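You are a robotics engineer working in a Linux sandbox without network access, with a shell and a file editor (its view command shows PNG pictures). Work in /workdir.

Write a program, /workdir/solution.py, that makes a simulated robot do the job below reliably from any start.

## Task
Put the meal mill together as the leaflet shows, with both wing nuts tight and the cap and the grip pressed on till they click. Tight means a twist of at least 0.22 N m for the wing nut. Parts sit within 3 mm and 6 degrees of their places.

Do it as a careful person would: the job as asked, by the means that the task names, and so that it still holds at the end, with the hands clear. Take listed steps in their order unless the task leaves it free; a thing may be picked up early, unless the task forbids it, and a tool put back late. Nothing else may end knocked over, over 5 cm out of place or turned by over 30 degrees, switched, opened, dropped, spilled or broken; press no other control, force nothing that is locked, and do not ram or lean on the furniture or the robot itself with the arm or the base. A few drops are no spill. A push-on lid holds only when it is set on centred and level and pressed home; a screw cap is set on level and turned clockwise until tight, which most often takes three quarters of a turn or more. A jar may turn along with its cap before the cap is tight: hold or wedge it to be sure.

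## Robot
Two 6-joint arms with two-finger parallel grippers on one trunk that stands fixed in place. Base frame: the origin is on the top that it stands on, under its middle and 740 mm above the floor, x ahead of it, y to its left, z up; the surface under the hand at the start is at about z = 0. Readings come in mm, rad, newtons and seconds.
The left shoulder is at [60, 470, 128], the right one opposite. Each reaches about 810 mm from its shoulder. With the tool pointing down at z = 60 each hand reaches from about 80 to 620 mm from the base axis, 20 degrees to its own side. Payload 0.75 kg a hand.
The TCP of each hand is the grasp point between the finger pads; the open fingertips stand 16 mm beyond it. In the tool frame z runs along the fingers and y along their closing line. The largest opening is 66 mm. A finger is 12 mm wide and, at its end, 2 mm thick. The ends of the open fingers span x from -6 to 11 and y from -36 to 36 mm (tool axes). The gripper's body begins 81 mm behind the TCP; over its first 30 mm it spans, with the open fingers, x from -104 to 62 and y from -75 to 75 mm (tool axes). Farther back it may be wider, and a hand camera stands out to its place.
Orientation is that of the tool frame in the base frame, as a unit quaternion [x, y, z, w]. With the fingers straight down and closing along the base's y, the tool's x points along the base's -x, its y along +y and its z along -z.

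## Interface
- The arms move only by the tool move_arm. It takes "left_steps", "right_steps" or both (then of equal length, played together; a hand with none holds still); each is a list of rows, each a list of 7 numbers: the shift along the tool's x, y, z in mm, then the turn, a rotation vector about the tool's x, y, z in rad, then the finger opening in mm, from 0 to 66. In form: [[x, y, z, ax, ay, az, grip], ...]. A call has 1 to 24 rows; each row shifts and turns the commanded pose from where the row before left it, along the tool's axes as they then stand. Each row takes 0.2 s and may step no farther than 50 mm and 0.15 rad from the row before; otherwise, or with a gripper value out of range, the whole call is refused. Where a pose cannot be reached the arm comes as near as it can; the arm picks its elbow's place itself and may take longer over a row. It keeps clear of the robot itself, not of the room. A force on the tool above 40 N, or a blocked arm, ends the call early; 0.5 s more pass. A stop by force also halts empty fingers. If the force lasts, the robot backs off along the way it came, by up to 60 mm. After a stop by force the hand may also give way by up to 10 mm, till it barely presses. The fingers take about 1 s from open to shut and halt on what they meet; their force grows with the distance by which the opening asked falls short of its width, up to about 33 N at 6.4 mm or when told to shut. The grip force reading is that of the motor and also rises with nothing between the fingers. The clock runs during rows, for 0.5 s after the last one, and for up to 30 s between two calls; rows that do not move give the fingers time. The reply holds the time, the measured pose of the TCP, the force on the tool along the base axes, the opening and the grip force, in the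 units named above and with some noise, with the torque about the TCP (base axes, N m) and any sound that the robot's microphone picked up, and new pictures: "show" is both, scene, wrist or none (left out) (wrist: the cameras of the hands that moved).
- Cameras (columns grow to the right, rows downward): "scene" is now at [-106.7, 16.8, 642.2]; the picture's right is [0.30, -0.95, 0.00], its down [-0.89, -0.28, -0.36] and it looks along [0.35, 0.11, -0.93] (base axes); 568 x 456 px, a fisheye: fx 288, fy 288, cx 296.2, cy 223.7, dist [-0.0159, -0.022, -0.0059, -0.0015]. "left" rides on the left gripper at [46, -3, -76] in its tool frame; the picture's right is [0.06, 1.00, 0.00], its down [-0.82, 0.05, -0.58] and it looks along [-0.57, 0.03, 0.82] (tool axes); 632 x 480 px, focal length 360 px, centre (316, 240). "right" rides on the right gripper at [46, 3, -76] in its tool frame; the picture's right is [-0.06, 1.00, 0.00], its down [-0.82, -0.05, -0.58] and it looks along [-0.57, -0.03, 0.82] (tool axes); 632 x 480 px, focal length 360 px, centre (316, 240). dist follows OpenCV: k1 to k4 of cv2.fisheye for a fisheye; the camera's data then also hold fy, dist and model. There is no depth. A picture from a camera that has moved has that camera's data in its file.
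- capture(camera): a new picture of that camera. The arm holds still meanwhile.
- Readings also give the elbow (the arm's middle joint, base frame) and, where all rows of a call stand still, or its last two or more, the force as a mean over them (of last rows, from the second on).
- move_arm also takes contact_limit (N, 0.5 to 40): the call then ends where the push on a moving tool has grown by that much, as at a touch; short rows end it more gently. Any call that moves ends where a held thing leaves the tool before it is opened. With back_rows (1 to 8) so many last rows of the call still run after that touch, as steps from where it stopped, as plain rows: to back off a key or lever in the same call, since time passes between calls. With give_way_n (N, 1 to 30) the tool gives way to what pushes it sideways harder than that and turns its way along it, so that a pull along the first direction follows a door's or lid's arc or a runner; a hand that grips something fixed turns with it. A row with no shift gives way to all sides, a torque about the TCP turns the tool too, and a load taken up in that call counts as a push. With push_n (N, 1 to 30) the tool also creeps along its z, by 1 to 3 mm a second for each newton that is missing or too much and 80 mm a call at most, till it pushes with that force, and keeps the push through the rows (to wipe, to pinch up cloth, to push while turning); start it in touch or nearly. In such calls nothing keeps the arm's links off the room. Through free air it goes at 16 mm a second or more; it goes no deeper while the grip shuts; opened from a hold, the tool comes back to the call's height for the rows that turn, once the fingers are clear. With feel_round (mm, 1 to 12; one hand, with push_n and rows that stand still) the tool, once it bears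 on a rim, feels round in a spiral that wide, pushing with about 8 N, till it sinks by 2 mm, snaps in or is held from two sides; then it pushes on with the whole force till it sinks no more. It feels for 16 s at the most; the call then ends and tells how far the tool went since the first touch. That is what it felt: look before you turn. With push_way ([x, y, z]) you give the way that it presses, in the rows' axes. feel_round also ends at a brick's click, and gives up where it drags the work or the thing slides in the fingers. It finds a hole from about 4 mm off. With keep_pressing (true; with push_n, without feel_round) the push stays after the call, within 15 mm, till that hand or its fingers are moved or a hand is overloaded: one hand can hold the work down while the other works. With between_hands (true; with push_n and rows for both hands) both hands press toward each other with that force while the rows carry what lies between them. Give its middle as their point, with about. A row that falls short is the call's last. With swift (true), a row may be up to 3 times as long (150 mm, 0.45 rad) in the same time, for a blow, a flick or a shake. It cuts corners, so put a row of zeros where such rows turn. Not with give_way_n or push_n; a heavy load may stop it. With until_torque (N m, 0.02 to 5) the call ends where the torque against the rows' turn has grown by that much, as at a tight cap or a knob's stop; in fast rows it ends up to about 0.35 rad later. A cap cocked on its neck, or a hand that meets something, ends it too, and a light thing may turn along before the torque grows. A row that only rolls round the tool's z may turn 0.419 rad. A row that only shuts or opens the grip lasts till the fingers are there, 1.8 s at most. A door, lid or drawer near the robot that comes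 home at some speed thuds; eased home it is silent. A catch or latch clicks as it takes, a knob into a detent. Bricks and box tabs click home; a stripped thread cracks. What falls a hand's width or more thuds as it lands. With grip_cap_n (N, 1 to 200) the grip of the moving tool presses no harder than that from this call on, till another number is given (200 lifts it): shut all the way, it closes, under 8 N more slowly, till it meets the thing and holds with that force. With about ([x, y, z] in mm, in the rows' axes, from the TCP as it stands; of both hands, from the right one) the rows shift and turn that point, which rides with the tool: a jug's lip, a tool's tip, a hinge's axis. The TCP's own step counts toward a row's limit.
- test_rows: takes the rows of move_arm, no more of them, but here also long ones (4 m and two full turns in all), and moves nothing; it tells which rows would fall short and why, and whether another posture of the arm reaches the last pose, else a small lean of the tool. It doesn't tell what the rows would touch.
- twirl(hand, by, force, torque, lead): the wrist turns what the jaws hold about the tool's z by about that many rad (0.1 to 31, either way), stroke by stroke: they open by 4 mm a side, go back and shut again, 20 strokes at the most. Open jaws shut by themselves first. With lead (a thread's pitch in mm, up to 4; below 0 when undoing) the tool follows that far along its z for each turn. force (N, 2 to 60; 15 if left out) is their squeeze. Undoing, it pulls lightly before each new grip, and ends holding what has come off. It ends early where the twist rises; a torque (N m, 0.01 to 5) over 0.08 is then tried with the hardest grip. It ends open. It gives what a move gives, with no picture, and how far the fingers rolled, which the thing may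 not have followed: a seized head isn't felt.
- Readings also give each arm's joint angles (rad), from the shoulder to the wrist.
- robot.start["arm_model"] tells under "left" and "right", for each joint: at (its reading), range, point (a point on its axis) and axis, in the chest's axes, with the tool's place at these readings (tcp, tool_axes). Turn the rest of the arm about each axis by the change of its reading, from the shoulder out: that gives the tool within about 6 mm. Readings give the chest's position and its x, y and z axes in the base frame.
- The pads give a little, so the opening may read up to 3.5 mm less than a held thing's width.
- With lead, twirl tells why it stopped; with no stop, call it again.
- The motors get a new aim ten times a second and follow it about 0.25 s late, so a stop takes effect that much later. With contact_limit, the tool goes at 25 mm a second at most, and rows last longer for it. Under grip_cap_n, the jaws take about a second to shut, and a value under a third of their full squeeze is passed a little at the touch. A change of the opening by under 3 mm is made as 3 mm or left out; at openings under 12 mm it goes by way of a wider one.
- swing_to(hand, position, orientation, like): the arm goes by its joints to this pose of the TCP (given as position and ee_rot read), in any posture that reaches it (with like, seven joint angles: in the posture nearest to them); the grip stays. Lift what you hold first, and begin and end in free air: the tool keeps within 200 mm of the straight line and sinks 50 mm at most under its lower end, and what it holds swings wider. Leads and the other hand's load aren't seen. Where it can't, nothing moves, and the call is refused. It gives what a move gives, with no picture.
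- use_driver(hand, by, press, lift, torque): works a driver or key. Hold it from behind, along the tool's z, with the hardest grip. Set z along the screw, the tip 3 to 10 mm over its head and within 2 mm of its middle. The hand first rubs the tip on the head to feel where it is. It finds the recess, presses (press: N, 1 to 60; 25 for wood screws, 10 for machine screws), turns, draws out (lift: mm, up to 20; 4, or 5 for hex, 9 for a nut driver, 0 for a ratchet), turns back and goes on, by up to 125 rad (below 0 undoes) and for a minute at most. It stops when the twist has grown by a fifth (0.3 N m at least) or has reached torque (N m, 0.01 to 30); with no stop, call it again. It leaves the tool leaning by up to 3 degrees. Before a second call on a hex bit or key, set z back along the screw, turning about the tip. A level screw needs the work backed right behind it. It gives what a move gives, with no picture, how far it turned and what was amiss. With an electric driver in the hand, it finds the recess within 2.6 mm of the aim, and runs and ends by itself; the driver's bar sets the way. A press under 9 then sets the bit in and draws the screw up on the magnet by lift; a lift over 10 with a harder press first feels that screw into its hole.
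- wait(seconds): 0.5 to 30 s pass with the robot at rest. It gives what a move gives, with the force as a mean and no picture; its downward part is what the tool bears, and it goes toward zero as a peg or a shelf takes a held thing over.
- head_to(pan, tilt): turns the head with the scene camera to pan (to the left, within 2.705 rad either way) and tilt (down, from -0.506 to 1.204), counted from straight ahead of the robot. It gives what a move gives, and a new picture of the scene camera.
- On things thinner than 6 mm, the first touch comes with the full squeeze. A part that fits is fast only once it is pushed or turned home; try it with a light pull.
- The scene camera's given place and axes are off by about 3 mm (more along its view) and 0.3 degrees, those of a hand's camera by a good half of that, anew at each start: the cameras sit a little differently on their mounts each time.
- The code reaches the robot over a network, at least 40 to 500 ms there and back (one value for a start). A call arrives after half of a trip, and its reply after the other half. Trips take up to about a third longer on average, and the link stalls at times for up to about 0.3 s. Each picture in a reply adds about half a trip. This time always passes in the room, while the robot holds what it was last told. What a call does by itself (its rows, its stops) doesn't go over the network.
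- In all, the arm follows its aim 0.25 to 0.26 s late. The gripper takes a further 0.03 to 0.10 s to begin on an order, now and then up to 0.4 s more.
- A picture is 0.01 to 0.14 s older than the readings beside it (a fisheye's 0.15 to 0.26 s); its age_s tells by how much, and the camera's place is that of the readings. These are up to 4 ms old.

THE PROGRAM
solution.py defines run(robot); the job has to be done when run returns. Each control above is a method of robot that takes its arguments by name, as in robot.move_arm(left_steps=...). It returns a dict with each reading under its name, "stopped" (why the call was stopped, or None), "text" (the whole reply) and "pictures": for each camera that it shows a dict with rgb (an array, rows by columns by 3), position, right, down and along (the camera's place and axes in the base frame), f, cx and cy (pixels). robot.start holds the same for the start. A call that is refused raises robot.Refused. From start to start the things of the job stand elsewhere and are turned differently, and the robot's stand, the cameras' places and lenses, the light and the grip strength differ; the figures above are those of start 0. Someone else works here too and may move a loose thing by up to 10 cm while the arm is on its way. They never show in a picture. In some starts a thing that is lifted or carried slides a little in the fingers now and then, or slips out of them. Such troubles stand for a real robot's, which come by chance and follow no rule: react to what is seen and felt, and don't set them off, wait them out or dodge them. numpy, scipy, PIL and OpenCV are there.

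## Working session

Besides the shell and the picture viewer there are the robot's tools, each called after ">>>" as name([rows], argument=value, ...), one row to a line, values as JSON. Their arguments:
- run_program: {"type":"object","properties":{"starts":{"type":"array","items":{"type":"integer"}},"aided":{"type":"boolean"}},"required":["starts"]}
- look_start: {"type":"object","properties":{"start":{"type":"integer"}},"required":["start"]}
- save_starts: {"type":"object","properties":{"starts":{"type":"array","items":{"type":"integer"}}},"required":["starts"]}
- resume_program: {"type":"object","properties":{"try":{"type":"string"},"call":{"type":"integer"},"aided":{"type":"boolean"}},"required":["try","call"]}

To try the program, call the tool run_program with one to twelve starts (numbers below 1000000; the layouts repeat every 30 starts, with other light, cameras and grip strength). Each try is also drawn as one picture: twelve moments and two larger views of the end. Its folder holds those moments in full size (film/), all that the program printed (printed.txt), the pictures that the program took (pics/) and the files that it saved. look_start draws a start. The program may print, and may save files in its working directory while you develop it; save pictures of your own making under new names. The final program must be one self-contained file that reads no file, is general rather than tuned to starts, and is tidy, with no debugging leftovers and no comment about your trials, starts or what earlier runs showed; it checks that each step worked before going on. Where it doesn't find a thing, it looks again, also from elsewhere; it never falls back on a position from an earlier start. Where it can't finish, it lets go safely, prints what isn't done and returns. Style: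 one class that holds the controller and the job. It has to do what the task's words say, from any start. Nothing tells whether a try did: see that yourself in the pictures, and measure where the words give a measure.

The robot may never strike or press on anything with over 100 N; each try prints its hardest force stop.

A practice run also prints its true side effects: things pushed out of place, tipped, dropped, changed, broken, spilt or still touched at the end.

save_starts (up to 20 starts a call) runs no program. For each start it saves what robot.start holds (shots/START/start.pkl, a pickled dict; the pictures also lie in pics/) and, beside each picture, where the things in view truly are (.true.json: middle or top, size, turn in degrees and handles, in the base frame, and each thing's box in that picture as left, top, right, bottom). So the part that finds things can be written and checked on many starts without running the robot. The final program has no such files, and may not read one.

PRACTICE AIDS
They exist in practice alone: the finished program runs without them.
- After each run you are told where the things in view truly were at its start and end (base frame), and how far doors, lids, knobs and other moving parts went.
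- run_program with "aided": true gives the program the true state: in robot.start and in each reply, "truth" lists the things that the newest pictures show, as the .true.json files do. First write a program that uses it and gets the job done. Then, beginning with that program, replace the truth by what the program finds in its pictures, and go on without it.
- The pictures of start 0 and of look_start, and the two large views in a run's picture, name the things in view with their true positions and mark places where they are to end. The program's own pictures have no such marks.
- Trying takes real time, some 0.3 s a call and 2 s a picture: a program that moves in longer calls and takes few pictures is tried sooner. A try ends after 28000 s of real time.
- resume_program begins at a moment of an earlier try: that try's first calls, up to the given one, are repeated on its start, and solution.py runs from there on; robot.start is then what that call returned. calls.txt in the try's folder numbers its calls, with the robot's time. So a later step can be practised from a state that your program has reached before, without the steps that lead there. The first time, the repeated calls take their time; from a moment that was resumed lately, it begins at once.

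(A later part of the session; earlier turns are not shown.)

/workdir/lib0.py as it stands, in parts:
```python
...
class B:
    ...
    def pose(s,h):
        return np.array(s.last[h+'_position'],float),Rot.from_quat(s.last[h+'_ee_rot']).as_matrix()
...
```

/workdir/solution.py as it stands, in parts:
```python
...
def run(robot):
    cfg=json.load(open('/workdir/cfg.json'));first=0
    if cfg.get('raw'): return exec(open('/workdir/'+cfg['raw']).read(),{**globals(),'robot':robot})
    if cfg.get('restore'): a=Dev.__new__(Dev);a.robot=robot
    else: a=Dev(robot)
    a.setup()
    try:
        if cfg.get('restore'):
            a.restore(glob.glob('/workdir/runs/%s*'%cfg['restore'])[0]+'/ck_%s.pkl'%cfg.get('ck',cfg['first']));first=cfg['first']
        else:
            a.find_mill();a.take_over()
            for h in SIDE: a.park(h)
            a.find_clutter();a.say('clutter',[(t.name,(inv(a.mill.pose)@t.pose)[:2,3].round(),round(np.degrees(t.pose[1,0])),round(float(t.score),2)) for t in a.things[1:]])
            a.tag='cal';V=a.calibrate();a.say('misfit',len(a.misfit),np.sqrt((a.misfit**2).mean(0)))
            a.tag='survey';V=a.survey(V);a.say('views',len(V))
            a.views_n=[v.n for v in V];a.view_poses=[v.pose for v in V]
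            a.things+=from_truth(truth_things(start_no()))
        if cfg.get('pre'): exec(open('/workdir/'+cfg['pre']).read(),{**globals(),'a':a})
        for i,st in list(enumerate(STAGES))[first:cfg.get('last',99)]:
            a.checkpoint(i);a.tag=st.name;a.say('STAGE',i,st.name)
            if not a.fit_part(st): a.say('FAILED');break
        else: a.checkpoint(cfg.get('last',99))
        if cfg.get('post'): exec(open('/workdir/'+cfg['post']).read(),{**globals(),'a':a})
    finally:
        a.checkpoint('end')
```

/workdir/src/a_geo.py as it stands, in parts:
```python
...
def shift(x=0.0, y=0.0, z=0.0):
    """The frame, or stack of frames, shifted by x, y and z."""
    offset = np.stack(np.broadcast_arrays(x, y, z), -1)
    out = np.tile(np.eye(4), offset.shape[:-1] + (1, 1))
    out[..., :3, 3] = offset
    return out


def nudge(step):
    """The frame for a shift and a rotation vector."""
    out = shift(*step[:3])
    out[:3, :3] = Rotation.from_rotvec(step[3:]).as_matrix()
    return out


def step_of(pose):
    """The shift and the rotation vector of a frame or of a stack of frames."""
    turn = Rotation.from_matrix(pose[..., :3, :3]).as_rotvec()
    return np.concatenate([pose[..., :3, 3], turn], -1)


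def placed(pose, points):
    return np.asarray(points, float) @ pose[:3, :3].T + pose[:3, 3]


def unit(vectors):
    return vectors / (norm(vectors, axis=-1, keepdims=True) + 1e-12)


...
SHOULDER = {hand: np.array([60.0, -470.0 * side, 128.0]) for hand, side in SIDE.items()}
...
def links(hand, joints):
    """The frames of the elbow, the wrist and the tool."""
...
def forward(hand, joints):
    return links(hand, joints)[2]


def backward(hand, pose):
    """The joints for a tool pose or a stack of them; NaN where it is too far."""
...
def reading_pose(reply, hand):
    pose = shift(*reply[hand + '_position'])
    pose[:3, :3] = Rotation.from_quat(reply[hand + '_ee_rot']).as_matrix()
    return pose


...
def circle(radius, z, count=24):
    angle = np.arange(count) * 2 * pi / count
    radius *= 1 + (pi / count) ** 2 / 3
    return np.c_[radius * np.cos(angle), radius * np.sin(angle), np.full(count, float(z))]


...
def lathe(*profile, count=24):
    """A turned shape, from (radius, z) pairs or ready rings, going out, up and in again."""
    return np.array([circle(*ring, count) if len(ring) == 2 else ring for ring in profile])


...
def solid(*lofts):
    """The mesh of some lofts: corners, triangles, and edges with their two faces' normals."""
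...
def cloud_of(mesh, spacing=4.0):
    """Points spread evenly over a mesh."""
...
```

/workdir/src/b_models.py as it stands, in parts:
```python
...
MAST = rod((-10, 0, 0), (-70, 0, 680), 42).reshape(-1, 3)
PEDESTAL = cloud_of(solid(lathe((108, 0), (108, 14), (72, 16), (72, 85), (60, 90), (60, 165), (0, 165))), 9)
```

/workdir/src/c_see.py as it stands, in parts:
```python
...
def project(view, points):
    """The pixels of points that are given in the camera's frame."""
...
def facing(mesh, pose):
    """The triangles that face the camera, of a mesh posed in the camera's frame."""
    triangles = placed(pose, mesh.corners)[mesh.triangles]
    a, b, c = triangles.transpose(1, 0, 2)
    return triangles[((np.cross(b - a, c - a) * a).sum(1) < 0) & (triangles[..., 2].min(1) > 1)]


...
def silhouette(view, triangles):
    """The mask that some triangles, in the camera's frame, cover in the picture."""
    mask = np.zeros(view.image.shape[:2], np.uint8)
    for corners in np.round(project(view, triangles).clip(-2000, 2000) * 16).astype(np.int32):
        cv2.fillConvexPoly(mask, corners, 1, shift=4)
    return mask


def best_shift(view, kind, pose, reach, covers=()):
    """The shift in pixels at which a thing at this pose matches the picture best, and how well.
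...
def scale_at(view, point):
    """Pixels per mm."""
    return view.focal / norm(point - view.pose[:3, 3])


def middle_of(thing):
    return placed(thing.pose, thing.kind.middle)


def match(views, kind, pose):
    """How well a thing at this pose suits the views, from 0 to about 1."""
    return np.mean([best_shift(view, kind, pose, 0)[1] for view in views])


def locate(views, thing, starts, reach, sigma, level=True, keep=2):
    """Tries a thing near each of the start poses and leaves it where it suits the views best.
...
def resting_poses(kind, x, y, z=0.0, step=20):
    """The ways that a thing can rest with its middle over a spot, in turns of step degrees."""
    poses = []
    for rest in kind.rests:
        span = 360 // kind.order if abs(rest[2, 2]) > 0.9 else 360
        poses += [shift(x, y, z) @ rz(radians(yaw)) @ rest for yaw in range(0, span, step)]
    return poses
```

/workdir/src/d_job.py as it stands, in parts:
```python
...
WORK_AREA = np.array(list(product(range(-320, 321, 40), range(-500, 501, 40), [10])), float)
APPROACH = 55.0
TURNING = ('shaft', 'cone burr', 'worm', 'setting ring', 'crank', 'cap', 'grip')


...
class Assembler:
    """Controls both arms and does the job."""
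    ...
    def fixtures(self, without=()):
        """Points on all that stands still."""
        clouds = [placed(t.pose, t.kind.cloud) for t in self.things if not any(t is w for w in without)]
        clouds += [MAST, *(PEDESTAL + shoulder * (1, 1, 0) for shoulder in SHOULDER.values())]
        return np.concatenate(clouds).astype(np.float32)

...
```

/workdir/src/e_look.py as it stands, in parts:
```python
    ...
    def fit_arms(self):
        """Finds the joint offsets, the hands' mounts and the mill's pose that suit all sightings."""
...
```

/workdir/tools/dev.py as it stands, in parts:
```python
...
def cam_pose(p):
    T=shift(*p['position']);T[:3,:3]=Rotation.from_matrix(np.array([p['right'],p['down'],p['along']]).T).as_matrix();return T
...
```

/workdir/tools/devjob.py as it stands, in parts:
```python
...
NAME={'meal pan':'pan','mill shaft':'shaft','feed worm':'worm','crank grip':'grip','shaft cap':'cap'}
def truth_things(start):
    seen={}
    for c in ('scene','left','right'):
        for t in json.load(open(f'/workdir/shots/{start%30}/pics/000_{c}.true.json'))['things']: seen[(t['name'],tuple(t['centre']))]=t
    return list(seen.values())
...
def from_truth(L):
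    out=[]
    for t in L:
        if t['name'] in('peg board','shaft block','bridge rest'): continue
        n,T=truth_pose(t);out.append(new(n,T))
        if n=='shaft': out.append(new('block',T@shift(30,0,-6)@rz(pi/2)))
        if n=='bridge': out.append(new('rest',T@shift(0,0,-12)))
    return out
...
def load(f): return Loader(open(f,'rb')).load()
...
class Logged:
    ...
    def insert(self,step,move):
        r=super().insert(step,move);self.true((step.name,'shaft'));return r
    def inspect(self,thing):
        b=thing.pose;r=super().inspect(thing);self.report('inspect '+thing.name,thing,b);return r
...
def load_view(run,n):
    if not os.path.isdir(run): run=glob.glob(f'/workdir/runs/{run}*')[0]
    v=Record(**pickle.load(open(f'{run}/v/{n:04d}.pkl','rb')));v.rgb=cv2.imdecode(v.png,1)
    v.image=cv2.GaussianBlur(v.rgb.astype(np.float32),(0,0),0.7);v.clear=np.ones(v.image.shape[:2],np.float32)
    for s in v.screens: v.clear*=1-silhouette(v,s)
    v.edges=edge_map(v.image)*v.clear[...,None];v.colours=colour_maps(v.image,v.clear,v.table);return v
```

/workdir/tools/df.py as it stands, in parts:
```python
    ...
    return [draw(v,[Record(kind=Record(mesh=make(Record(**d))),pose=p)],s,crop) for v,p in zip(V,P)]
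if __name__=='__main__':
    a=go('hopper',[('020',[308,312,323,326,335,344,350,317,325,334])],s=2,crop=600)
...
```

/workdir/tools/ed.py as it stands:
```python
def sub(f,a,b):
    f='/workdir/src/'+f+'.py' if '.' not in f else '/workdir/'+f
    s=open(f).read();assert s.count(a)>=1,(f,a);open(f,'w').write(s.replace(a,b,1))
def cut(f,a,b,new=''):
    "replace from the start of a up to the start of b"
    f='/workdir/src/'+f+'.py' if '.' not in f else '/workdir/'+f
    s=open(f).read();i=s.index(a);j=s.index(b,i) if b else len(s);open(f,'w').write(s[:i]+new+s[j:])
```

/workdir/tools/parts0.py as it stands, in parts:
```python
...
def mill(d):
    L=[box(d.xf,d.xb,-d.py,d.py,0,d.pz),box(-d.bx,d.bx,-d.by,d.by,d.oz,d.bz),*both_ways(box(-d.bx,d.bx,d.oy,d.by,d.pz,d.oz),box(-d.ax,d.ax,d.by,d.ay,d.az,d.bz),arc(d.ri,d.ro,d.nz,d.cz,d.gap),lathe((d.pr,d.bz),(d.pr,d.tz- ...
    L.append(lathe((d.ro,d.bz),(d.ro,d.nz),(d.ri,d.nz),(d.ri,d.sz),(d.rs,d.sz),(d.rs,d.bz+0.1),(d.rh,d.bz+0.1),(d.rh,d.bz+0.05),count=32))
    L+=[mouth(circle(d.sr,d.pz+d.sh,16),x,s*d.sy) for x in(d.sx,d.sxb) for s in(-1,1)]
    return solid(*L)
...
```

>>> run_program(starts=[1,3,7,15])

```text
start 1: the program ran to its end; ended at 207 s after 75 calls; force stops 0; side effects: none; picture: runs/025_start1/film.png
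truly, at the start (base frame, mm): meal pan middle [342.0, -71.0, 17.0], turned -130.0 degrees; mill shaft middle [283.0, 270.0, 104.0], turned -93.0 degrees; cone burr middle [222.0, -114.0, 17.0], turned -14.0 degrees; ring burr middle [179.0, -284.0, 14.0], turned 22.0 degrees; feed worm middle [82.0, -4.0, 16.0], turned 54.0 degrees; hopper middle [395.0, 290.0, 33.0], turned -90.0 degrees; spacer middle [170.0, 330.0, 10.0], turned -174.0 degrees; bridge middle [486.0, -116.0, 17.0], turned -107.0 degrees; bush middle [229.0, 495.0, 11.0], turned 125.0 degrees; setting ring middle [267.0, -203.0, 7.0], turned 20.0 degrees; crank middle [517.0, 127.0, 23.0], turned 13.0 degrees; wing nut middle [425.0, 453.0, 8.0], turned 120.0 degrees; wing nut middle [203.0, 157.0, 8.0], turned 18.0 degrees; crank grip middle [245.0, 544.0, 15.0], turned 21.0 degrees; shaft cap middle [183.0, 83.0, 10.0], turned 90.0 degrees; peg board middle [255.0, 400.0, 10.0], turned -90.0 degrees
truly, at the end (base frame, mm): meal pan middle [342.0, -71.0, 17.0], turned -130.0 degrees; mill shaft middle [283.0, 270.0, 104.0], turned -93.0 degrees; cone burr middle [222.0, -114.0, 17.0], turned -14.0 degrees; ring burr middle [179.0, -284.0, 14.0], turned 22.0 degrees; feed worm middle [82.0, -4.0, 16.0], turned 54.0 degrees; hopper middle [395.0, 290.0, 33.0], turned -90.0 degrees; spacer middle [170.0, 330.0, 10.0], turned -174.0 degrees; spacer middle [359.0, 534.0, 10.0], turned 99.0 degrees; bridge middle [486.0, -116.0, 17.0], turned -107.0 degrees; bush middle [229.0, 495.0, 11.0], turned 125.0 degrees; setting ring middle [267.0, -203.0, 7.0], turned 20.0 degrees; crank middle [517.0, 127.0, 23.0], turned 13.0 degrees; wing nut middle [425.0, 453.0, 8.0], turned 120.0 degrees;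 wing nut middle [203.0, 157.0, 8.0], turned 18.0 degrees; crank grip middle [245.0, 544.0, 15.0], turned 21.0 degrees; shaft cap middle [183.0, 83.0, 10.0], turned 90.0 degrees

start 3: the program ran to its end; ended at 211 s after 78 calls; force stops 0; side effects: none; picture: runs/025_start3/film.png
truly, at the start (base frame, mm): meal pan middle [226.0, -148.0, 17.0], turned 110.0 degrees; mill shaft middle [136.0, 152.0, 104.0], turned -90.0 degrees; cone burr middle [345.0, -500.0, 17.0], turned 81.0 degrees; ring burr middle [323.0, -324.0, 14.0], turned 166.0 degrees; feed worm middle [430.0, -148.0, 16.0], turned 77.0 degrees; hopper middle [382.0, 220.0, 33.0], turned -90.0 degrees; spacer middle [384.0, 68.0, 10.0], turned -108.0 degrees; spacer middle [207.0, 421.0, 10.0], turned -46.0 degrees; bridge middle [414.0, -319.0, 17.0], turned -89.0 degrees; bush middle [175.0, -20.0, 11.0], turned 93.0 degrees; setting ring middle [232.0, -307.0, 7.0], turned 91.0 degrees; crank middle [558.0, 51.0, 23.0], turned 162.0 degrees; wing nut middle [209.0, 45.0, 8.0], turned 112.0 degrees; wing nut middle [438.0, 53.0, 8.0], turned 145.0 degrees; crank grip middle [313.0, 402.0, 15.0], turned 50.0 degrees; shaft cap middle [498.0, -51.0, 10.0], turned 146.0 degrees
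truly, at the end (base frame, mm): meal pan middle [226.0, -148.0, 17.0], turned 110.0 degrees; mill shaft middle [136.0, 152.0, 104.0], turned -90.0 degrees; cone burr middle [345.0, -500.0, 17.0], turned 81.0 degrees; ring burr middle [323.0, -324.0, 14.0], turned 166.0 degrees; feed worm middle [430.0, -148.0, 16.0], turned 77.0 degrees; hopper middle [382.0, 220.0, 33.0], turned -90.0 degrees; spacer middle [384.0, 68.0, 10.0], turned -108.0 degrees; spacer middle [207.0, 421.0, 10.0], turned -46.0 degrees; bridge middle [414.0, -319.0, 17.0], turned -89.0 degrees; bush middle [175.0, -20.0, 11.0], turned 93.0 degrees; setting ring middle [232.0, -307.0, 7.0], turned 91.0 degrees; crank middle [558.0, 51.0, 23.0], turned 162.0 degrees; wing nut middle [209.0, 45.0, 8.0], turned 112.0 degrees; wing nut middle [438.0, 53.0, 8.0], turned 145.0 degrees; crank grip middle [313.0, 402.0, 15.0], turned 50.0 degrees; shaft cap middle [498.0, -51.0, 10.0], turned 146.0 degrees

start 7: the program ran to its end; ended at 212 s after 80 calls; force stops 0; side effects: none; picture: runs/025_start7/film.png
truly, at the start (base frame, mm): meal pan middle [351.0, -448.0, 17.0], turned 119.0 degrees; mill shaft middle [247.0, 181.0, 104.0], turned -85.0 degrees; cone burr middle [572.0, -131.0, 17.0], turned -121.0 degrees; ring burr middle [44.0, -226.0, 14.0], turned 92.0 degrees; feed worm middle [322.0, -223.0, 16.0], turned 33.0 degrees; hopper middle [394.0, 208.0, 33.0], turned -87.0 degrees; spacer middle [215.0, 14.0, 10.0], turned 123.0 degrees; spacer middle [228.0, -26.0, 10.0], turned -47.0 degrees; bridge middle [448.0, -247.0, 17.0], turned -72.0 degrees; bush middle [454.0, -86.0, 11.0], turned 7.0 degrees; setting ring middle [158.0, -224.0, 7.0], turned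 70.0 degrees; crank middle [485.0, 3.0, 23.0], turned 90.0 degrees; wing nut middle [236.0, 400.0, 8.0], turned 12.0 degrees; wing nut middle [177.0, 59.0, 8.0], turned -88.0 degrees; crank grip middle [96.0, 168.0, 15.0], turned 36.0 degrees; shaft cap middle [283.0, -169.0, 10.0], turned -99.0 degrees
truly, at the end (base frame, mm): meal pan middle [351.0, -448.0, 17.0], turned 119.0 degrees; mill shaft middle [247.0, 181.0, 104.0], turned -85.0 degrees; cone burr middle [572.0, -131.0, 17.0], turned -121.0 degrees; ring burr middle [44.0, -226.0, 14.0], turned 92.0 degrees; feed worm middle [322.0, -223.0, 16.0], turned 33.0 degrees; hopper middle [394.0, 208.0, 33.0], turned -87.0 degrees; spacer middle [215.0, 14.0, 10.0], turned 123.0 degrees; spacer middle [228.0, -26.0, 10.0], turned -47.0 degrees; bridge middle [448.0, -247.0, 17.0], turned -72.0 degrees; bush middle [454.0, -86.0, 11.0], turned 7.0 degrees; setting ring middle [158.0, -224.0, 7.0], turned 70.0 degrees; crank middle [485.0, 3.0, 23.0], turned 90.0 degrees; wing nut middle [236.0, 400.0, 8.0], turned 12.0 degrees; wing nut middle [177.0, 59.0, 8.0], turned -88.0 degrees; crank grip middle [96.0, 168.0, 15.0], turned 36.0 degrees; shaft cap middle [283.0, -169.0, 10.0], turned -99.0 degrees

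start 15: the program ran to its end; ended at 207 s after 71 calls; force stops 0; side effects: none; picture: runs/025_start15/film.png
truly, at the start (base frame, mm): meal pan middle [204.0, -87.0, 17.0], turned 80.0 degrees; mill shaft middle [231.0, 296.0, 104.0], turned -81.0 degrees; cone burr middle [358.0, -172.0, 17.0], turned 92.0 degrees; ring burr middle [169.0, 59.0, 14.0], turned 176.0 degrees; feed worm middle [242.0, -190.0, 16.0], turned -128.0 degrees; hopper middle [412.0, 300.0, 33.0], turned -78.0 degrees; spacer middle [150.0, 178.0, 10.0], turned -160.0 degrees; spacer middle [277.0, 179.0, 10.0], turned 62.0 degrees; bridge middle [452.0, -75.0, 17.0], turned -94.0 degrees; bush middle [177.0, 128.0, 11.0], turned 106.0 degrees; setting ring middle [433.0, -397.0, 7.0], turned 49.0 degrees; crank middle [161.0, -329.0, 23.0], turned 179.0 degrees; wing nut middle [159.0, 338.0, 8.0], turned 97.0 degrees; wing nut middle [224.0, 512.0, 8.0], turned 41.0 degrees; crank grip middle [377.0, 505.0, 15.0], turned 110.0 degrees; shaft block middle [236.0, 267.0, 13.0], turned -81.0 degrees
truly, at the end (base frame, mm): meal pan middle [204.0, -87.0, 17.0], turned 80.0 degrees; mill shaft middle [231.0, 296.0, 104.0], turned -81.0 degrees; cone burr middle [358.0, -172.0, 17.0], turned 92.0 degrees; ring burr middle [169.0, 59.0, 14.0], turned 176.0 degrees; feed worm middle [242.0, -190.0, 16.0], turned -128.0 degrees; hopper middle [412.0, 300.0, 33.0], turned -78.0 degrees; spacer middle [150.0, 178.0, 10.0], turned -160.0 degrees; spacer middle [277.0, 179.0, 10.0], turned 62.0 degrees; bridge middle [452.0, -75.0, 17.0], turned -94.0 degrees; bush middle [177.0, 128.0, 11.0], turned 106.0 degrees; setting ring middle [433.0, -397.0, 7.0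], turned 49.0 degrees; crank middle [161.0, -329.0, 23.0], turned 179.0 degrees; wing nut middle [159.0, 338.0, 8.0], turned 97.0 degrees; wing nut middle [224.0, 512.0, 8.0], turned 41.0 degrees; crank grip middle [377.0, 505.0, 15.0], turned 110.0 degrees; shaft cap middle [517.0, 101.0, 10.0], turned -34.0 degrees
```

```bash
cd /workdir && for d in runs/02[5-8]*; do echo $d; cat $d/log.txt | cut -c1-220; tail -3 $d/printed.txt; done
```

```text
runs/025_start1
clutter [('leaflet', array([219., 379.]), 2, 0.33), ('tin', array([ 267., -461.]), 1, 0.43)]
misfit 18 [0.55 0.87 0.4  0.29 0.26 0.22]
views 28
CHECKPOINT 0 call 75 real 186 (robot 170) clock 207
CHECKPOINT end call 75 real 186 (robot 170) clock 207
runs/025_start15
clutter [('leaflet', array([256., 331.]), 1, 0.32), ('tin', array([ 279., -466.]), 1, 0.42)]
misfit 16 [0.43 0.76 0.23 0.76 0.42 1.8 ]
views 27
CHECKPOINT 0 call 71 real 184 (robot 169) clock 207
CHECKPOINT end call 71 real 184 (robot 169) clock 207
runs/025_start3
clutter [('leaflet', array([241., 370.]), 2, 0.33), ('tin', array([ 269., -471.]), 1, 0.43)]
misfit 18 [0.31 0.39 0.36 0.24 0.21 0.2 ]
views 29
CHECKPOINT 0 call 78 real 191 (robot 177) clock 211
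CHECKPOINT end call 78 real 191 (robot 177) clock 211
runs/025_start7
clutter [('leaflet', array([244., 352.]), 0, 0.33), ('tin', array([ 257., -463.]), -4, 0.51)]
misfit 18 [0.36 0.37 0.4  0.25 0.25 0.16]
views 29
CHECKPOINT 0 call 80 real 190 (robot 174) clock 212
CHECKPOINT end call 80 real 190 (robot 174) clock 212
```

```bash
cd /workdir && python - <<'E'
import sys;sys.path.insert(0,'/workdir/tools')
from devjob import *
for d in ('runs/025_start1','runs/025_start15'):
    st=load(d+'/ck_0.pkl')['state'];print(d,st['mill'].pose[:3,3]);m=st['misfit']
    for s,r in zip(st['sightings'],m):
        if abs(r).max()>0.9: print(s[0],s[1],r)
    for h,a in st['arms'].items(): print(h,a.offsets*1000,step_of(a.mount)*(1,1,1,57,57,57),step_of(inv(shift(*SHOULDER[h]))@a.base@shift(*SHOULDER[h]))*(1,1,1,57,57,57),step_of(inv(a.given_lens)@a.lens)*(1,1,1,57,57,57))
E
grep -m3 capture runs/025_start1/calls.txt; ls runs/025_start1/pics | head -5; cat runs/025_start1/pics/$(ls runs/025_start1/pics | grep json | sed -n 8p) | head -c 900
```

```text
runs/025_start1 [339.54  70.36  -0.  ]
left [0.76 0.26 0.71 0.65 2.08 1.37] [-0.13  1.01  0.24  0.23 -0.35  0.19]
left [ 1.23  0.2   1.03 -0.6   1.97 -1.09] [-1.26  0.04  0.3   0.15  0.18 -0.19]
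left [ 1.22  0.45  0.8  -0.45  1.54 -2.78] [ 0.39 -1.12 -0.14 -0.57 -0.39 -0.23]
right [ 0.3  -0.22  1.63  0.35  1.52 -1.5 ] [-0.14 -1.69  0.52 -0.17 -0.19 -0.58]
right [1.13 0.6  0.53 0.23 1.51 2.22] [-0.91 -0.6   0.43 -0.3   0.27  0.07]
right [ 1.28 -0.67  1.94 -0.2   1.48 -0.05] [ 0.46  1.76 -0.24 -0.46  0.23  0.07]
right [ 1.86 -0.4   1.82 -0.37  1.53  1.05] [ 0.76  2.   -0.64 -0.24  0.05  0.44]
left [-22.62   0.04   6.22  51.35  11.75  -5.54] [-0.66 -0.01  0.92 -0.15 -0.16  0.01] [-0.11  1.88  0.21 -0.39 -0.03  0.01] [-0.35 -0.89  0.84 -0.19 -0.08 -0.08]
right [ 1.62 16.7  -9.46 12.39 -0.67 23.96] [ 0.7   0.3  -1.35  0.29 -0.24  0.03] [-0.1  -1.92 -1.79  0.38 -0.33  0.  ] [ 1.56  0.19 -0.9   0.01 -0.1  -0.03]
runs/025_start15 [342.61  67.24  -0.  ]
left [0.88 0.1  1.14 0.45 1.56 1.74] [-0.94  0.25  0.28  0.28 -0.11 -0.13]
left [ 1.5   0.52  0.52 -0.14  2.06  1.69] [ 0.68 -1.78 -0.19  0.   -0.1  -0.77]
left [ 1.22  0.2   1.04 -0.6   1.95 -1.1 ] [ 0.22 -0.49 -0.64 -2.76  0.59  7.12]
left [ 1.57 -0.25  1.67 -0.2   1.53  1.3 ] [ 0.28  0.11  0.07  0.9   0.4  -0.12]
right [ 0.55 -0.52  1.86  0.2   1.44 -1.02] [ 0.18 -1.77  0.28 -0.4   0.72 -0.49]
right [ 1.82 -0.41  1.83 -0.36  1.51  1.01] [ 0.69  1.06 -0.13 -0.3   0.4  -0.28]
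right [ 0.22  0.16  1.19  0.42  1.78 -1.53] [-0.05  0.42  0.18 -0.11 -1.08  0.02]
left [-41.69   2.05   1.95 111.54   7.56  88.83] [-0.6  -0.09  0.12 -0.12  0.02 -0.09] [ 0.08  1.56  0.65 -0.5  -0.09  0.02] [-2.6   1.12 -1.49 -0.07 -0.06 -0.02]
right [  9.68  12.31  -8.56 -29.56  -5.68  79.27] [ 1.37 -0.5  -3.04  0.19 -0.33  0.08] [-0.08 -1.54 -2.69  0.07 -0.19  0.01] [-2.64  1.32 -0.65 -0.09 -0.03  0.13]
2 2.1 s capture
7 9.7 s capture
9 20.1 s capture
000_left.json
000_left.png
000_right.json
000_right.png
000_scene.json
{"position": [272.1, 174.9, 373.3], "right": [0.6484, 0.7517, -0.1203], "down": [0.7363, -0.579, 0.3502], "along": [0.1936, -0.3157, -0.9289], "f": 360.4, "cx": 316.0, "cy": 240.0, "age_s": 0.043}
```

```bash
cd /workdir && ls runs/025_start1/pics | sed -n 7,14p | tr '\n' ' '; python - <<'E'
import sys;sys.path.insert(0,'/workdir/tools')
from devjob import *
for d in ('runs/025_start1','runs/025_start15','runs/025_start3'):
    a=Assembler.__new__(Assembler);vars(a).update(load(d+'/ck_0.pkl')['state'])
    J={h:[json.load(open(f)) for f in sorted(glob.glob(d+f'/pics/*_{h}.json'))[1:]] for h in SIDE}
    new=[];X={h:[] for h in SIDE}
    for h,q,seen in a.sightings:
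        Q=[cam_pose(j)@inv(a.arms[h].given_lens) for j in J[h]];P=forward(h,q)
        Q=min(Q,key=lambda T:norm(step_of(inv(P)@T)*(1,1,1,200,200,200)));new.append((h,backward(h,Q),seen));X[h].append((P,Q))
    for h in SIDE:
        P=np.array([r[0] for r in X[h]]);Q=np.array([r[1] for r in X[h]]);y=(Q-P)[:,:3,3].ravel()
        A=np.concatenate([np.tile(np.eye(3),(len(P),1,1)),P[:,:3,:3]],2).reshape(len(y),-1);x=np.linalg.lstsq(A,y,rcond=None)[0];print(h,x,(y-A@x).std())
    print(d,'reply',np.sqrt((a.fit_arms()**2).mean(0)));a.sightings=new;print('   picture',np.sqrt((a.fit_arms()**2).mean(0)),a.mill.pose[:3,3])
E
```

```text
001_scene.json 001_scene.png 002_scene.json 002_scene.png 008_scene.json 008_scene.png 011_left.json 011_left.png left [ 1.04 -1.24  1.    1.    1.61  1.46] 0.18856268267291018
right [ 0.36 -1.32 -1.34  0.26  1.45 -1.13] 0.25575852670188
runs/025_start1 reply [0.55 0.87 0.4  0.29 0.26 0.22]
   picture [0.5  0.69 0.41 0.21 0.26 0.15] [340.41  68.87  -0.  ]
left [-0.43  2.13  0.83 -0.27 -2.39  0.61] 0.1961590900288924
right [ 0.27  1.46 -1.09 -0.19 -1.1  -1.14] 0.2882811047642322
runs/025_start15 reply [0.43 0.76 0.23 0.76 0.42 1.8 ]
   picture [0.55 0.58 0.38 0.76 0.33 1.8 ] [341.42  69.35  -0.  ]
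left [-1.96 -0.76  0.75 -1.59  0.6   0.81] 0.21229203382473005
right [-1.61  0.05 -1.49 -1.39 -0.21 -1.44] 0.11915886095250003
runs/025_start3 reply [0.31 0.39 0.36 0.24 0.21 0.2 ]
   picture [0.23 0.27 0.27 0.19 0.2  0.21] [340.93 -30.36  -0.  ]
```

```bash
cd /workdir && cat > /tmp/cal.py <<'E'
import sys;sys.path.insert(0,'/workdir/tools')
from devjob import *
def grav(h,q):
    e=1e-4;f=lambda q:(lambda L:1.0*L[0][2,3]+1.0*L[1][2,3]+0.9*placed(L[2],(0,0,-100))[2])(links(h,q))
    return np.array([(f(q+e*np.eye(6)[j])-f(q))/e for j in range(6)])/np.array([1,900,600,90,90,10])
for d in ('runs/025_start1','runs/025_start15','runs/025_start3','runs/025_start7'):
    a=Assembler.__new__(Assembler);vars(a).update(load(d+'/ck_0.pkl')['state']);L=pickle.load(open(d+'/calls.pkl','rb'))
    S=[]
    for (h,q,seen),m in zip(a.sightings,a.misfit):
        if abs(m).max()>4: continue
        c=min((c for c in L if h+'_steps' in c['args']),key=lambda c:norm(backward(h,reading_pose(c['reply'],h))-q))
        S.append((h,q,seen,c['way'][h],grav(h,q)))
    first=a.mill.pose;mid=shift(z=70)
    for name,wb,wg in (('plain',0,0),('backlash',1,0),('gravity',0,1),('both',1,1)):
        def res(x):
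            M=shift(x[0],x[1])@first@rz(x[2]/300);P=dict(zip(SIDE,x[3:].reshape(2,5,6)));out=[]
            for h,q,seen,w,g in S:
                o,m,b,bl,gr=P[h];sh=shift(*SHOULDER[h])
                T=sh@nudge(b/(5,5,5,1500,1500,1500))@inv(sh)@forward(h,q+o/150+wb*w*bl/2500+wg*g*gr/1000)@nudge(m/(3,3,3,1000,1000,1000))@a.arms[h].lens
                out.append(inv(M@mid)@T@seen@mid)
            return np.r_[(step_of(np.array(out))*(1,1,1,120,120,120)).ravel(),0.06*x]
        r=least_squares(res,np.zeros(63),loss='soft_l1');P=r.x[3:].reshape(2,5,6)
        print(d[-7:],name,np.sqrt((r.fun[:-63].reshape(-1,6)**2).mean(0)),'bl',(P[:,3]/2.5).round(1).tolist() if wb else '','gr',P[:,4,1:5].round(1).tolist() if wg else '')
E
python /tmp/cal.py
```

```text
_start1 plain [0.55 0.87 0.4  0.29 0.26 0.22] bl  gr 
_start1 backlash [0.41 0.84 0.4  0.28 0.25 0.2 ] bl [[0.7, 0.1, 0.0, 0.9, -0.5, -0.7], [0.2, 1.5, 1.6, 0.1, 0.5, 0.7]] gr 
_start1 gravity [0.57 0.68 0.39 0.24 0.27 0.23] bl  gr [[-0.9, -2.3, 5.3, -1.2], [-4.1, -4.6, -1.3, -2.5]]
_start1 both [0.48 0.63 0.35 0.24 0.28 0.22] bl [[0.5, -0.1, -0.1, 0.7, -0.1, -0.3], [0.4, 1.9, 2.4, -0.2, 1.1, 0.7]] gr [[-0.8, -1.8, 4.3, -0.4], [-6.0, -6.4, -1.3, -5.5]]
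start15 plain [0.41 0.7  0.24 0.27 0.42 0.25] bl  gr 
start15 backlash [0.33 0.45 0.26 0.28 0.34 0.3 ] bl [[-0.1, -1.3, -1.2, -0.2, 0.2, -2.4], [0.7, -0.1, -0.0, 0.3, 1.7, 1.5]] gr 
start15 gravity [0.34 0.68 0.21 0.26 0.39 0.25] bl  gr [[2.3, 1.5, 0.3, 4.4], [-2.2, -1.1, -4.9, -0.7]]
start15 both [0.26 0.41 0.22 0.25 0.31 0.3 ] bl [[-0.1, -1.3, -1.1, -0.2, 0.1, -2.7], [1.1, 0.5, 0.8, 1.2, 1.3, 1.2]] gr [[-1.7, 0.5, 0.3, 2.8], [-2.2, -4.9, -7.1, 2.8]]
_start3 plain [0.31 0.39 0.36 0.24 0.21 0.2 ] bl  gr 
_start3 backlash [0.3  0.33 0.3  0.22 0.21 0.19] bl [[0.3, -0.3, -0.0, 0.6, 0.7, 0.9], [-0.1, 0.1, 0.5, 0.5, 0.2, 1.1]] gr 
_start3 gravity [0.27 0.3  0.32 0.23 0.21 0.21] bl  gr [[-4.0, -0.8, -0.0, 3.7], [0.7, -0.6, 0.2, 1.5]]
_start3 both [0.25 0.26 0.26 0.22 0.21 0.2 ] bl [[0.1, -0.5, -0.2, 0.5, 0.5, 0.4], [-0.1, 0.2, 0.6, 0.6, -0.2, 1.0]] gr [[-4.8, -1.9, -2.1, 1.6], [0.6, 0.6, -0.6, 1.8]]
_start7 plain [0.36 0.37 0.4  0.25 0.25 0.16] bl  gr 
_start7 backlash [0.27 0.29 0.39 0.24 0.24 0.15] bl [[0.2, 0.4, 0.9, 1.3, 0.3, 0.2], [-0.0, -0.2, -0.5, 0.4, -0.3, 0.5]] gr 
_start7 gravity [0.36 0.3  0.39 0.24 0.23 0.16] bl  gr [[-3.4, 1.3, 1.5, -0.5], [1.6, -1.8, -0.4, 1.2]]
_start7 both [0.25 0.21 0.38 0.24 0.22 0.17] bl [[0.2, 0.5, 1.0, 1.0, 0.3, -0.2], [0.0, -0.2, -0.5, 0.5, -0.4, 0.6]] gr [[-3.4, 3.6, -0.0, -1.2], [1.9, -3.1, -1.0, 0.6]]
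```

```bash
cd /workdir && python - <<'E'
import sys;sys.path.insert(0,'tools')
from ed import *
sub('c_see','def match(views, kind, pose):','def match(views, kind, pose, reach=0):')
sub('c_see','best_shift(view, kind, pose, 0)[1]','best_shift(view, kind, pose, reach)[1]')
open('src/c_see.py','a').write('''

CELL = 3.0


def sample(view, layer, points):
    """The values of a layer of the picture at a grid of points; 0 outside of it."""
    seen = placed(inv(view.pose), points)
    return cv2.remap(layer, project(view, seen).astype(np.float32), None, cv2.INTER_LINEAR) * (seen[..., 2] > 1)


def colour_vote(views, colour, points):
    """For a grid of points, the share of the views that show a colour there."""
    total, weights = 0.0, 0.1
    for view in views:
        rays = view.pose[:3, 3] - points
        weight = (unit(rays)[..., 2] - 0.4).clip(0, 1) * (400 / norm(rays, axis=-1)) ** 2
        total = total + weight * sample(view, view.colours[colour] * view.open, points)
        weights = weights + weight * sample(view, view.open, points)
    return (total / weights).astype(np.float32)


def footprint(kind, pose):
    """A pattern of cells around a thing's middle: what it covers from above, less a band around that."""
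    half = int(kind.radius / CELL) + 4
    mask = np.zeros((2 * half + 1,) * 2, np.uint8)
    corners = (placed(pose, kind.mesh.corners) - placed(pose, kind.middle))[:, 1::-1] / CELL + half
    for triangle in np.round(corners * 16).astype(np.int32)[kind.mesh.triangles]:
        cv2.fillConvexPoly(mask, triangle, 1, shift=4)
    band = cv2.dilate(mask, np.ones((7, 7))) - cv2.dilate(mask, np.ones((3, 3)))
    return (mask / mask.sum() - 0.7 * band / band.sum()).astype(np.float32)


def likely_poses(kind, vote, cells, count):
    """The resting poses at which a kind's footprint suits a colour's vote best."""
    poses = resting_poses(kind, 0, 0, step=15)
    scores = np.array([cv2.filter2D(vote, -1, footprint(kind, pose), borderType=cv2.BORDER_CONSTANT) for pose in poses])
    best, found = scores.max(0), []
    while len(found) < count and best.max() > 0.12:
        at = np.unravel_index(best.argmax(), best.shape)
        found.append(shift(*cells[at]) @ poses[scores[:, at[0], at[1]].argmax()])
        best[norm(cells - cells[at], axis=-1) < 12 + kind.radius / 2] = 0
    return found
''')
cut('e_look',"    def inspect(","    def inspect(",'''    def level_at(self, point):
        """The height of what a part near this point would rest on."""
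        for thing in self.things:
            if thing.name in SHELVES and not thing.seated:
                *size, level = SHELVES[thing.name]
                if (abs(placed(inv(thing.pose), point)[:2]) < size).all():
                    return level
        return 0.0

    def weigh(self, views, name, pose):
        """A thing of this kind near a pose, placed and scored by the views that show the spot best."""
        thing = Record(name=name, kind=KINDS[name], pose=pose, seated=False, score=0.0)
        middle = middle_of(thing)
        ring = (middle + circle(thing.kind.radius * 0.6, 0, 8))[None]
        merits = [sample(view, view.open, ring).mean() ** 2 * scale_at(view, middle)
                  * unit(view.pose[:3, 3] - middle)[2] for view in views]
        views = [views[i] for i in np.argsort(merits)[:-5:-1] if merits[i] > 0.3 * max(merits)]
        if views:
            starts = [pose] if abs(pose[2, 2]) > 0.9 and name == 'shaft' else resting_poses(
                thing.kind, *middle[:2], self.level_at(middle), 15)
            locate(views[:1], thing, starts, 6 + thing.kind.radius / 5, (5, 5, 0.1, 0.001, 0.001, 0.2))
            thing.score = match(views, thing.kind, thing.pose, 3)
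        return thing

    def overlaps(self, thing):
        """Whether a thing would take up the room of a known one."""
        points = placed(thing.pose, thing.kind.cloud)
        for other in self.things:
            if (other.name in SHELVES) == (thing.name in SHELVES) or other.name in ('mill', 'leaflet', 'tin'):
                if norm(middle_of(other) - middle_of(thing)) < other.kind.radius + thing.kind.radius:
                    gaps = cKDTree(placed(other.pose, other.kind.cloud)).query(points, distance_upper_bound=5)[0]
                    if (gaps < 5).mean() > 0.25 or (gaps < 5).sum() > 0.25 * len(other.kind.cloud):
                        return True
        return False

    def find(self, views, names):
        """Finds things of these names in the views and adds them to the known ones."""
        low, high = placed(self.mill.pose, WORK_AREA).min(0) - 60, placed(self.mill.pose, WORK_AREA).max(0) + 60
        cells = np.dstack(np.meshgrid(np.arange(low[0], high[0], CELL), np.arange(low[1], high[1], CELL), indexing='ij'))
        tall = [(t.kind.mesh, t.pose) for t in self.things if t.seated or t.name in ('leaflet', 'tin')]
        for view in views:
            faces = [facing(mesh, inv(view.pose) @ pose) for mesh, pose in (*tall, (FEET, np.eye(4)))]
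            view.open = view.clear * (1 - cv2.dilate(silhouette(view, np.concatenate(faces)), np.ones((5, 5))))
        votes = {}
        for group in ([n for n in names if n in SHELVES], [n for n in names if n not in SHELVES]):
            found = []
            for name in dict.fromkeys(group):
                kind = KINDS[name]
                key = 'steel' if name == 'pan' else kind.colour, 40 if name == 'hopper' else 12
                if key not in votes:
                    votes[key] = colour_vote(views, key[0], np.dstack([cells, np.full(cells.shape[:2], key[1])]))
                poses = likely_poses(kind, votes[key], cells, 7)
                if name == 'shaft':
                    poses += [t.pose @ shift(0, y, 6) for t in self.things if t.name == 'block' for y in (-30, 30)]
                found += [self.weigh(views, name, pose) for pose in poses]
            self.found = getattr(self, 'found', []) + found
            for thing in sorted(found, key=lambda thing: -thing.score):
                if thing.name in group and thing.score > 0.2 and not self.overlaps(thing):
                    self.things.append(thing)
                    group.remove(thing.name)

''')
sub('d_job',"APPROACH = 55.0\n","APPROACH = 55.0\nSHELVES = {'block': (35, 55, 26.0), 'board': (50, 50, 12.0), 'rest': (28, 51, 12.0)}      # half sizes and height\n")
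f='a_geo' if 'PEDESTAL =' in open('src/a_geo.py').read() else 'b_models'
cut(f,"MAST =",None if open('src/'+f+'.py').read().rstrip().endswith('9)') else '\n\n\n# ---','''FEET = solid(rod((-10, 0, -10), (-70, 0, 680), 42), lathe((58, 0), (58, 60), (0, 60)),
             *(lathe((112, 0), (112, 14), (72, 16), (72, 85), (60, 90), (60, 165), (0, 165)) + shoulder * (1, 1, 0)
               for shoulder in SHOULDER.values()))
FEET_CLOUD = cloud_of(FEET, 10)
''')
sub('d_job',"        clouds += [MAST, *(PEDESTAL + shoulder * (1, 1, 0) for shoulder in SHOULDER.values())]\n        return np.concatenate(clouds)","        return np.concatenate([*clouds, FEET_CLOUD])")
E
cat > tools/find_test.py <<'E'
from devjob import *
ALL=['block','board','rest']+[s.name for s in STAGES]
def setup(d):
    a=Assembler.__new__(Assembler);vars(a).update(load(d+'/ck_0.pkl')['state'])
    V=[load_view(d,n) for n in a.views_n]
    for v,p in zip(V,a.view_poses): v.pose=p
    a.things=[t for t in a.things if t.name in('mill','leaflet','tin')];return a,V
def check(a,d):
    T=truth_things(int(d.split('start')[-1]));F={'peg board':'board','shaft block':'block','bridge rest':'rest',**NAME};bad=[];sc=[];used=[]
    for t in T:
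        n=F.get(t['name'],t['name']);c=[x for x in a.things if x.name==n]
        if not c: bad.append(n+' MISSING');continue
        x=min(c,key=lambda x:norm(middle_of(x)-t['centre']));e=norm(middle_of(x)-t['centre']);tilt=np.degrees(np.arccos(np.clip(x.pose[2,2],-1,1)));used.append(x);sc.append('%s %.2f'%(n[:4],x.score))
        if e>7 or abs(tilt-t['tilt'])>25: bad.append('%s off %.0f tilt %.0f/%d sc %.2f'%(n,e,tilt,t['tilt'],x.score))
    return bad,sc,['%s %s %.2f'%(x.name,middle_of(x).round(),x.score) for x in a.things[3:] if not any(x is u for u in used)]
if __name__=='__main__':
    for d in [d for p in sys.argv[1:] for d in sorted(glob.glob('/workdir/runs/%s*'%p))]:
        a,V=setup(d);t=time.time();a.find(V,ALL);bad,sc,ex=check(a,d);print(d[-11:],'%.0fs'%(time.time()-t),'BAD',bad,'EXTRA',ex)
        if os.environ.get('V'): print('   ',' '.join(sc))
E
V=1 python tools/find_test.py 025
```

```text
/025_start1 17s BAD ['pan off 16 tilt 0/0 sc 0.32', 'shaft off 289 tilt 91/0 sc 0.39', 'bridge off 15 tilt 0/0 sc 0.78', 'cap off 485 tilt 0/0 sc 0.84'] EXTRA ['block [281. 240.  13.] 0.69', 'rest [351. -79.   6.] 0.32', 'spacer [184.  83.  10.] 0.67']
    pan 0.32 shaf 0.39 cone 0.64 ring 0.49 worm 0.73 hopp 0.47 spac 0.78 brid 0.78 bush 0.80 sett 0.87 cran 0.54 wing 0.73 wing 0.73 grip 0.69 cap 0.84 boar 0.68
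025_start15 17s BAD ['pan off 485 tilt 0/0 sc 0.26', 'shaft off 362 tilt 91/0 sc 0.39', 'bridge off 15 tilt 0/0 sc 0.53'] EXTRA ['board [253. 398.  10.] 0.65', 'rest [175.  -4.   6.] 0.21', 'cap [518. 100.  10.] 0.82']
    pan 0.26 shaf 0.39 cone 0.62 ring 0.41 worm 0.79 hopp 0.50 spac 0.74 spac 0.78 brid 0.53 bush 0.77 sett 0.85 cran 0.49 wing 0.75 wing 0.62 grip 0.74 bloc 0.79
/025_start3 17s BAD ['pan MISSING', 'shaft off 433 tilt 91/0 sc 0.39', 'worm off 1 tilt 180/0 sc 0.77', 'spacer off 7 tilt 90/0 sc 0.62'] EXTRA ['block [139. 123.  13.] 0.76', 'board [259. 302.  10.] 0.75', 'rest [ 393. -309.    6.] 0.39']
    shaf 0.39 cone 0.66 ring 0.43 worm 0.77 hopp 0.39 spac 0.47 spac 0.62 brid 0.83 bush 0.77 sett 0.86 cran 0.45 wing 0.76 wing 0.79 grip 0.70 cap 0.74
/025_start7 17s BAD ['pan off 26 tilt 0/0 sc 0.25', 'shaft off 7 tilt 0/0 sc 0.36', 'spacer off 43 tilt 0/0 sc 0.72', 'bridge off 13 tilt 0/0 sc 0.78', 'cap off 153 tilt 0/0 sc 0.76'] EXTRA ['block [254. 152.  13.] 0.72', 'board [258. 301.  10.] 0.72', 'rest [454. -31.   6.] 0.26', 'spacer [ 287. -166.   10.] 0.66']
    pan 0.25 shaf 0.36 cone 0.75 ring 0.56 worm 0.81 hopp 0.30 spac 0.72 spac 0.72 brid 0.78 bush 0.71 sett 0.81 cran 0.40 wing 0.75 wing 0.74 grip 0.70 cap 0.76
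```

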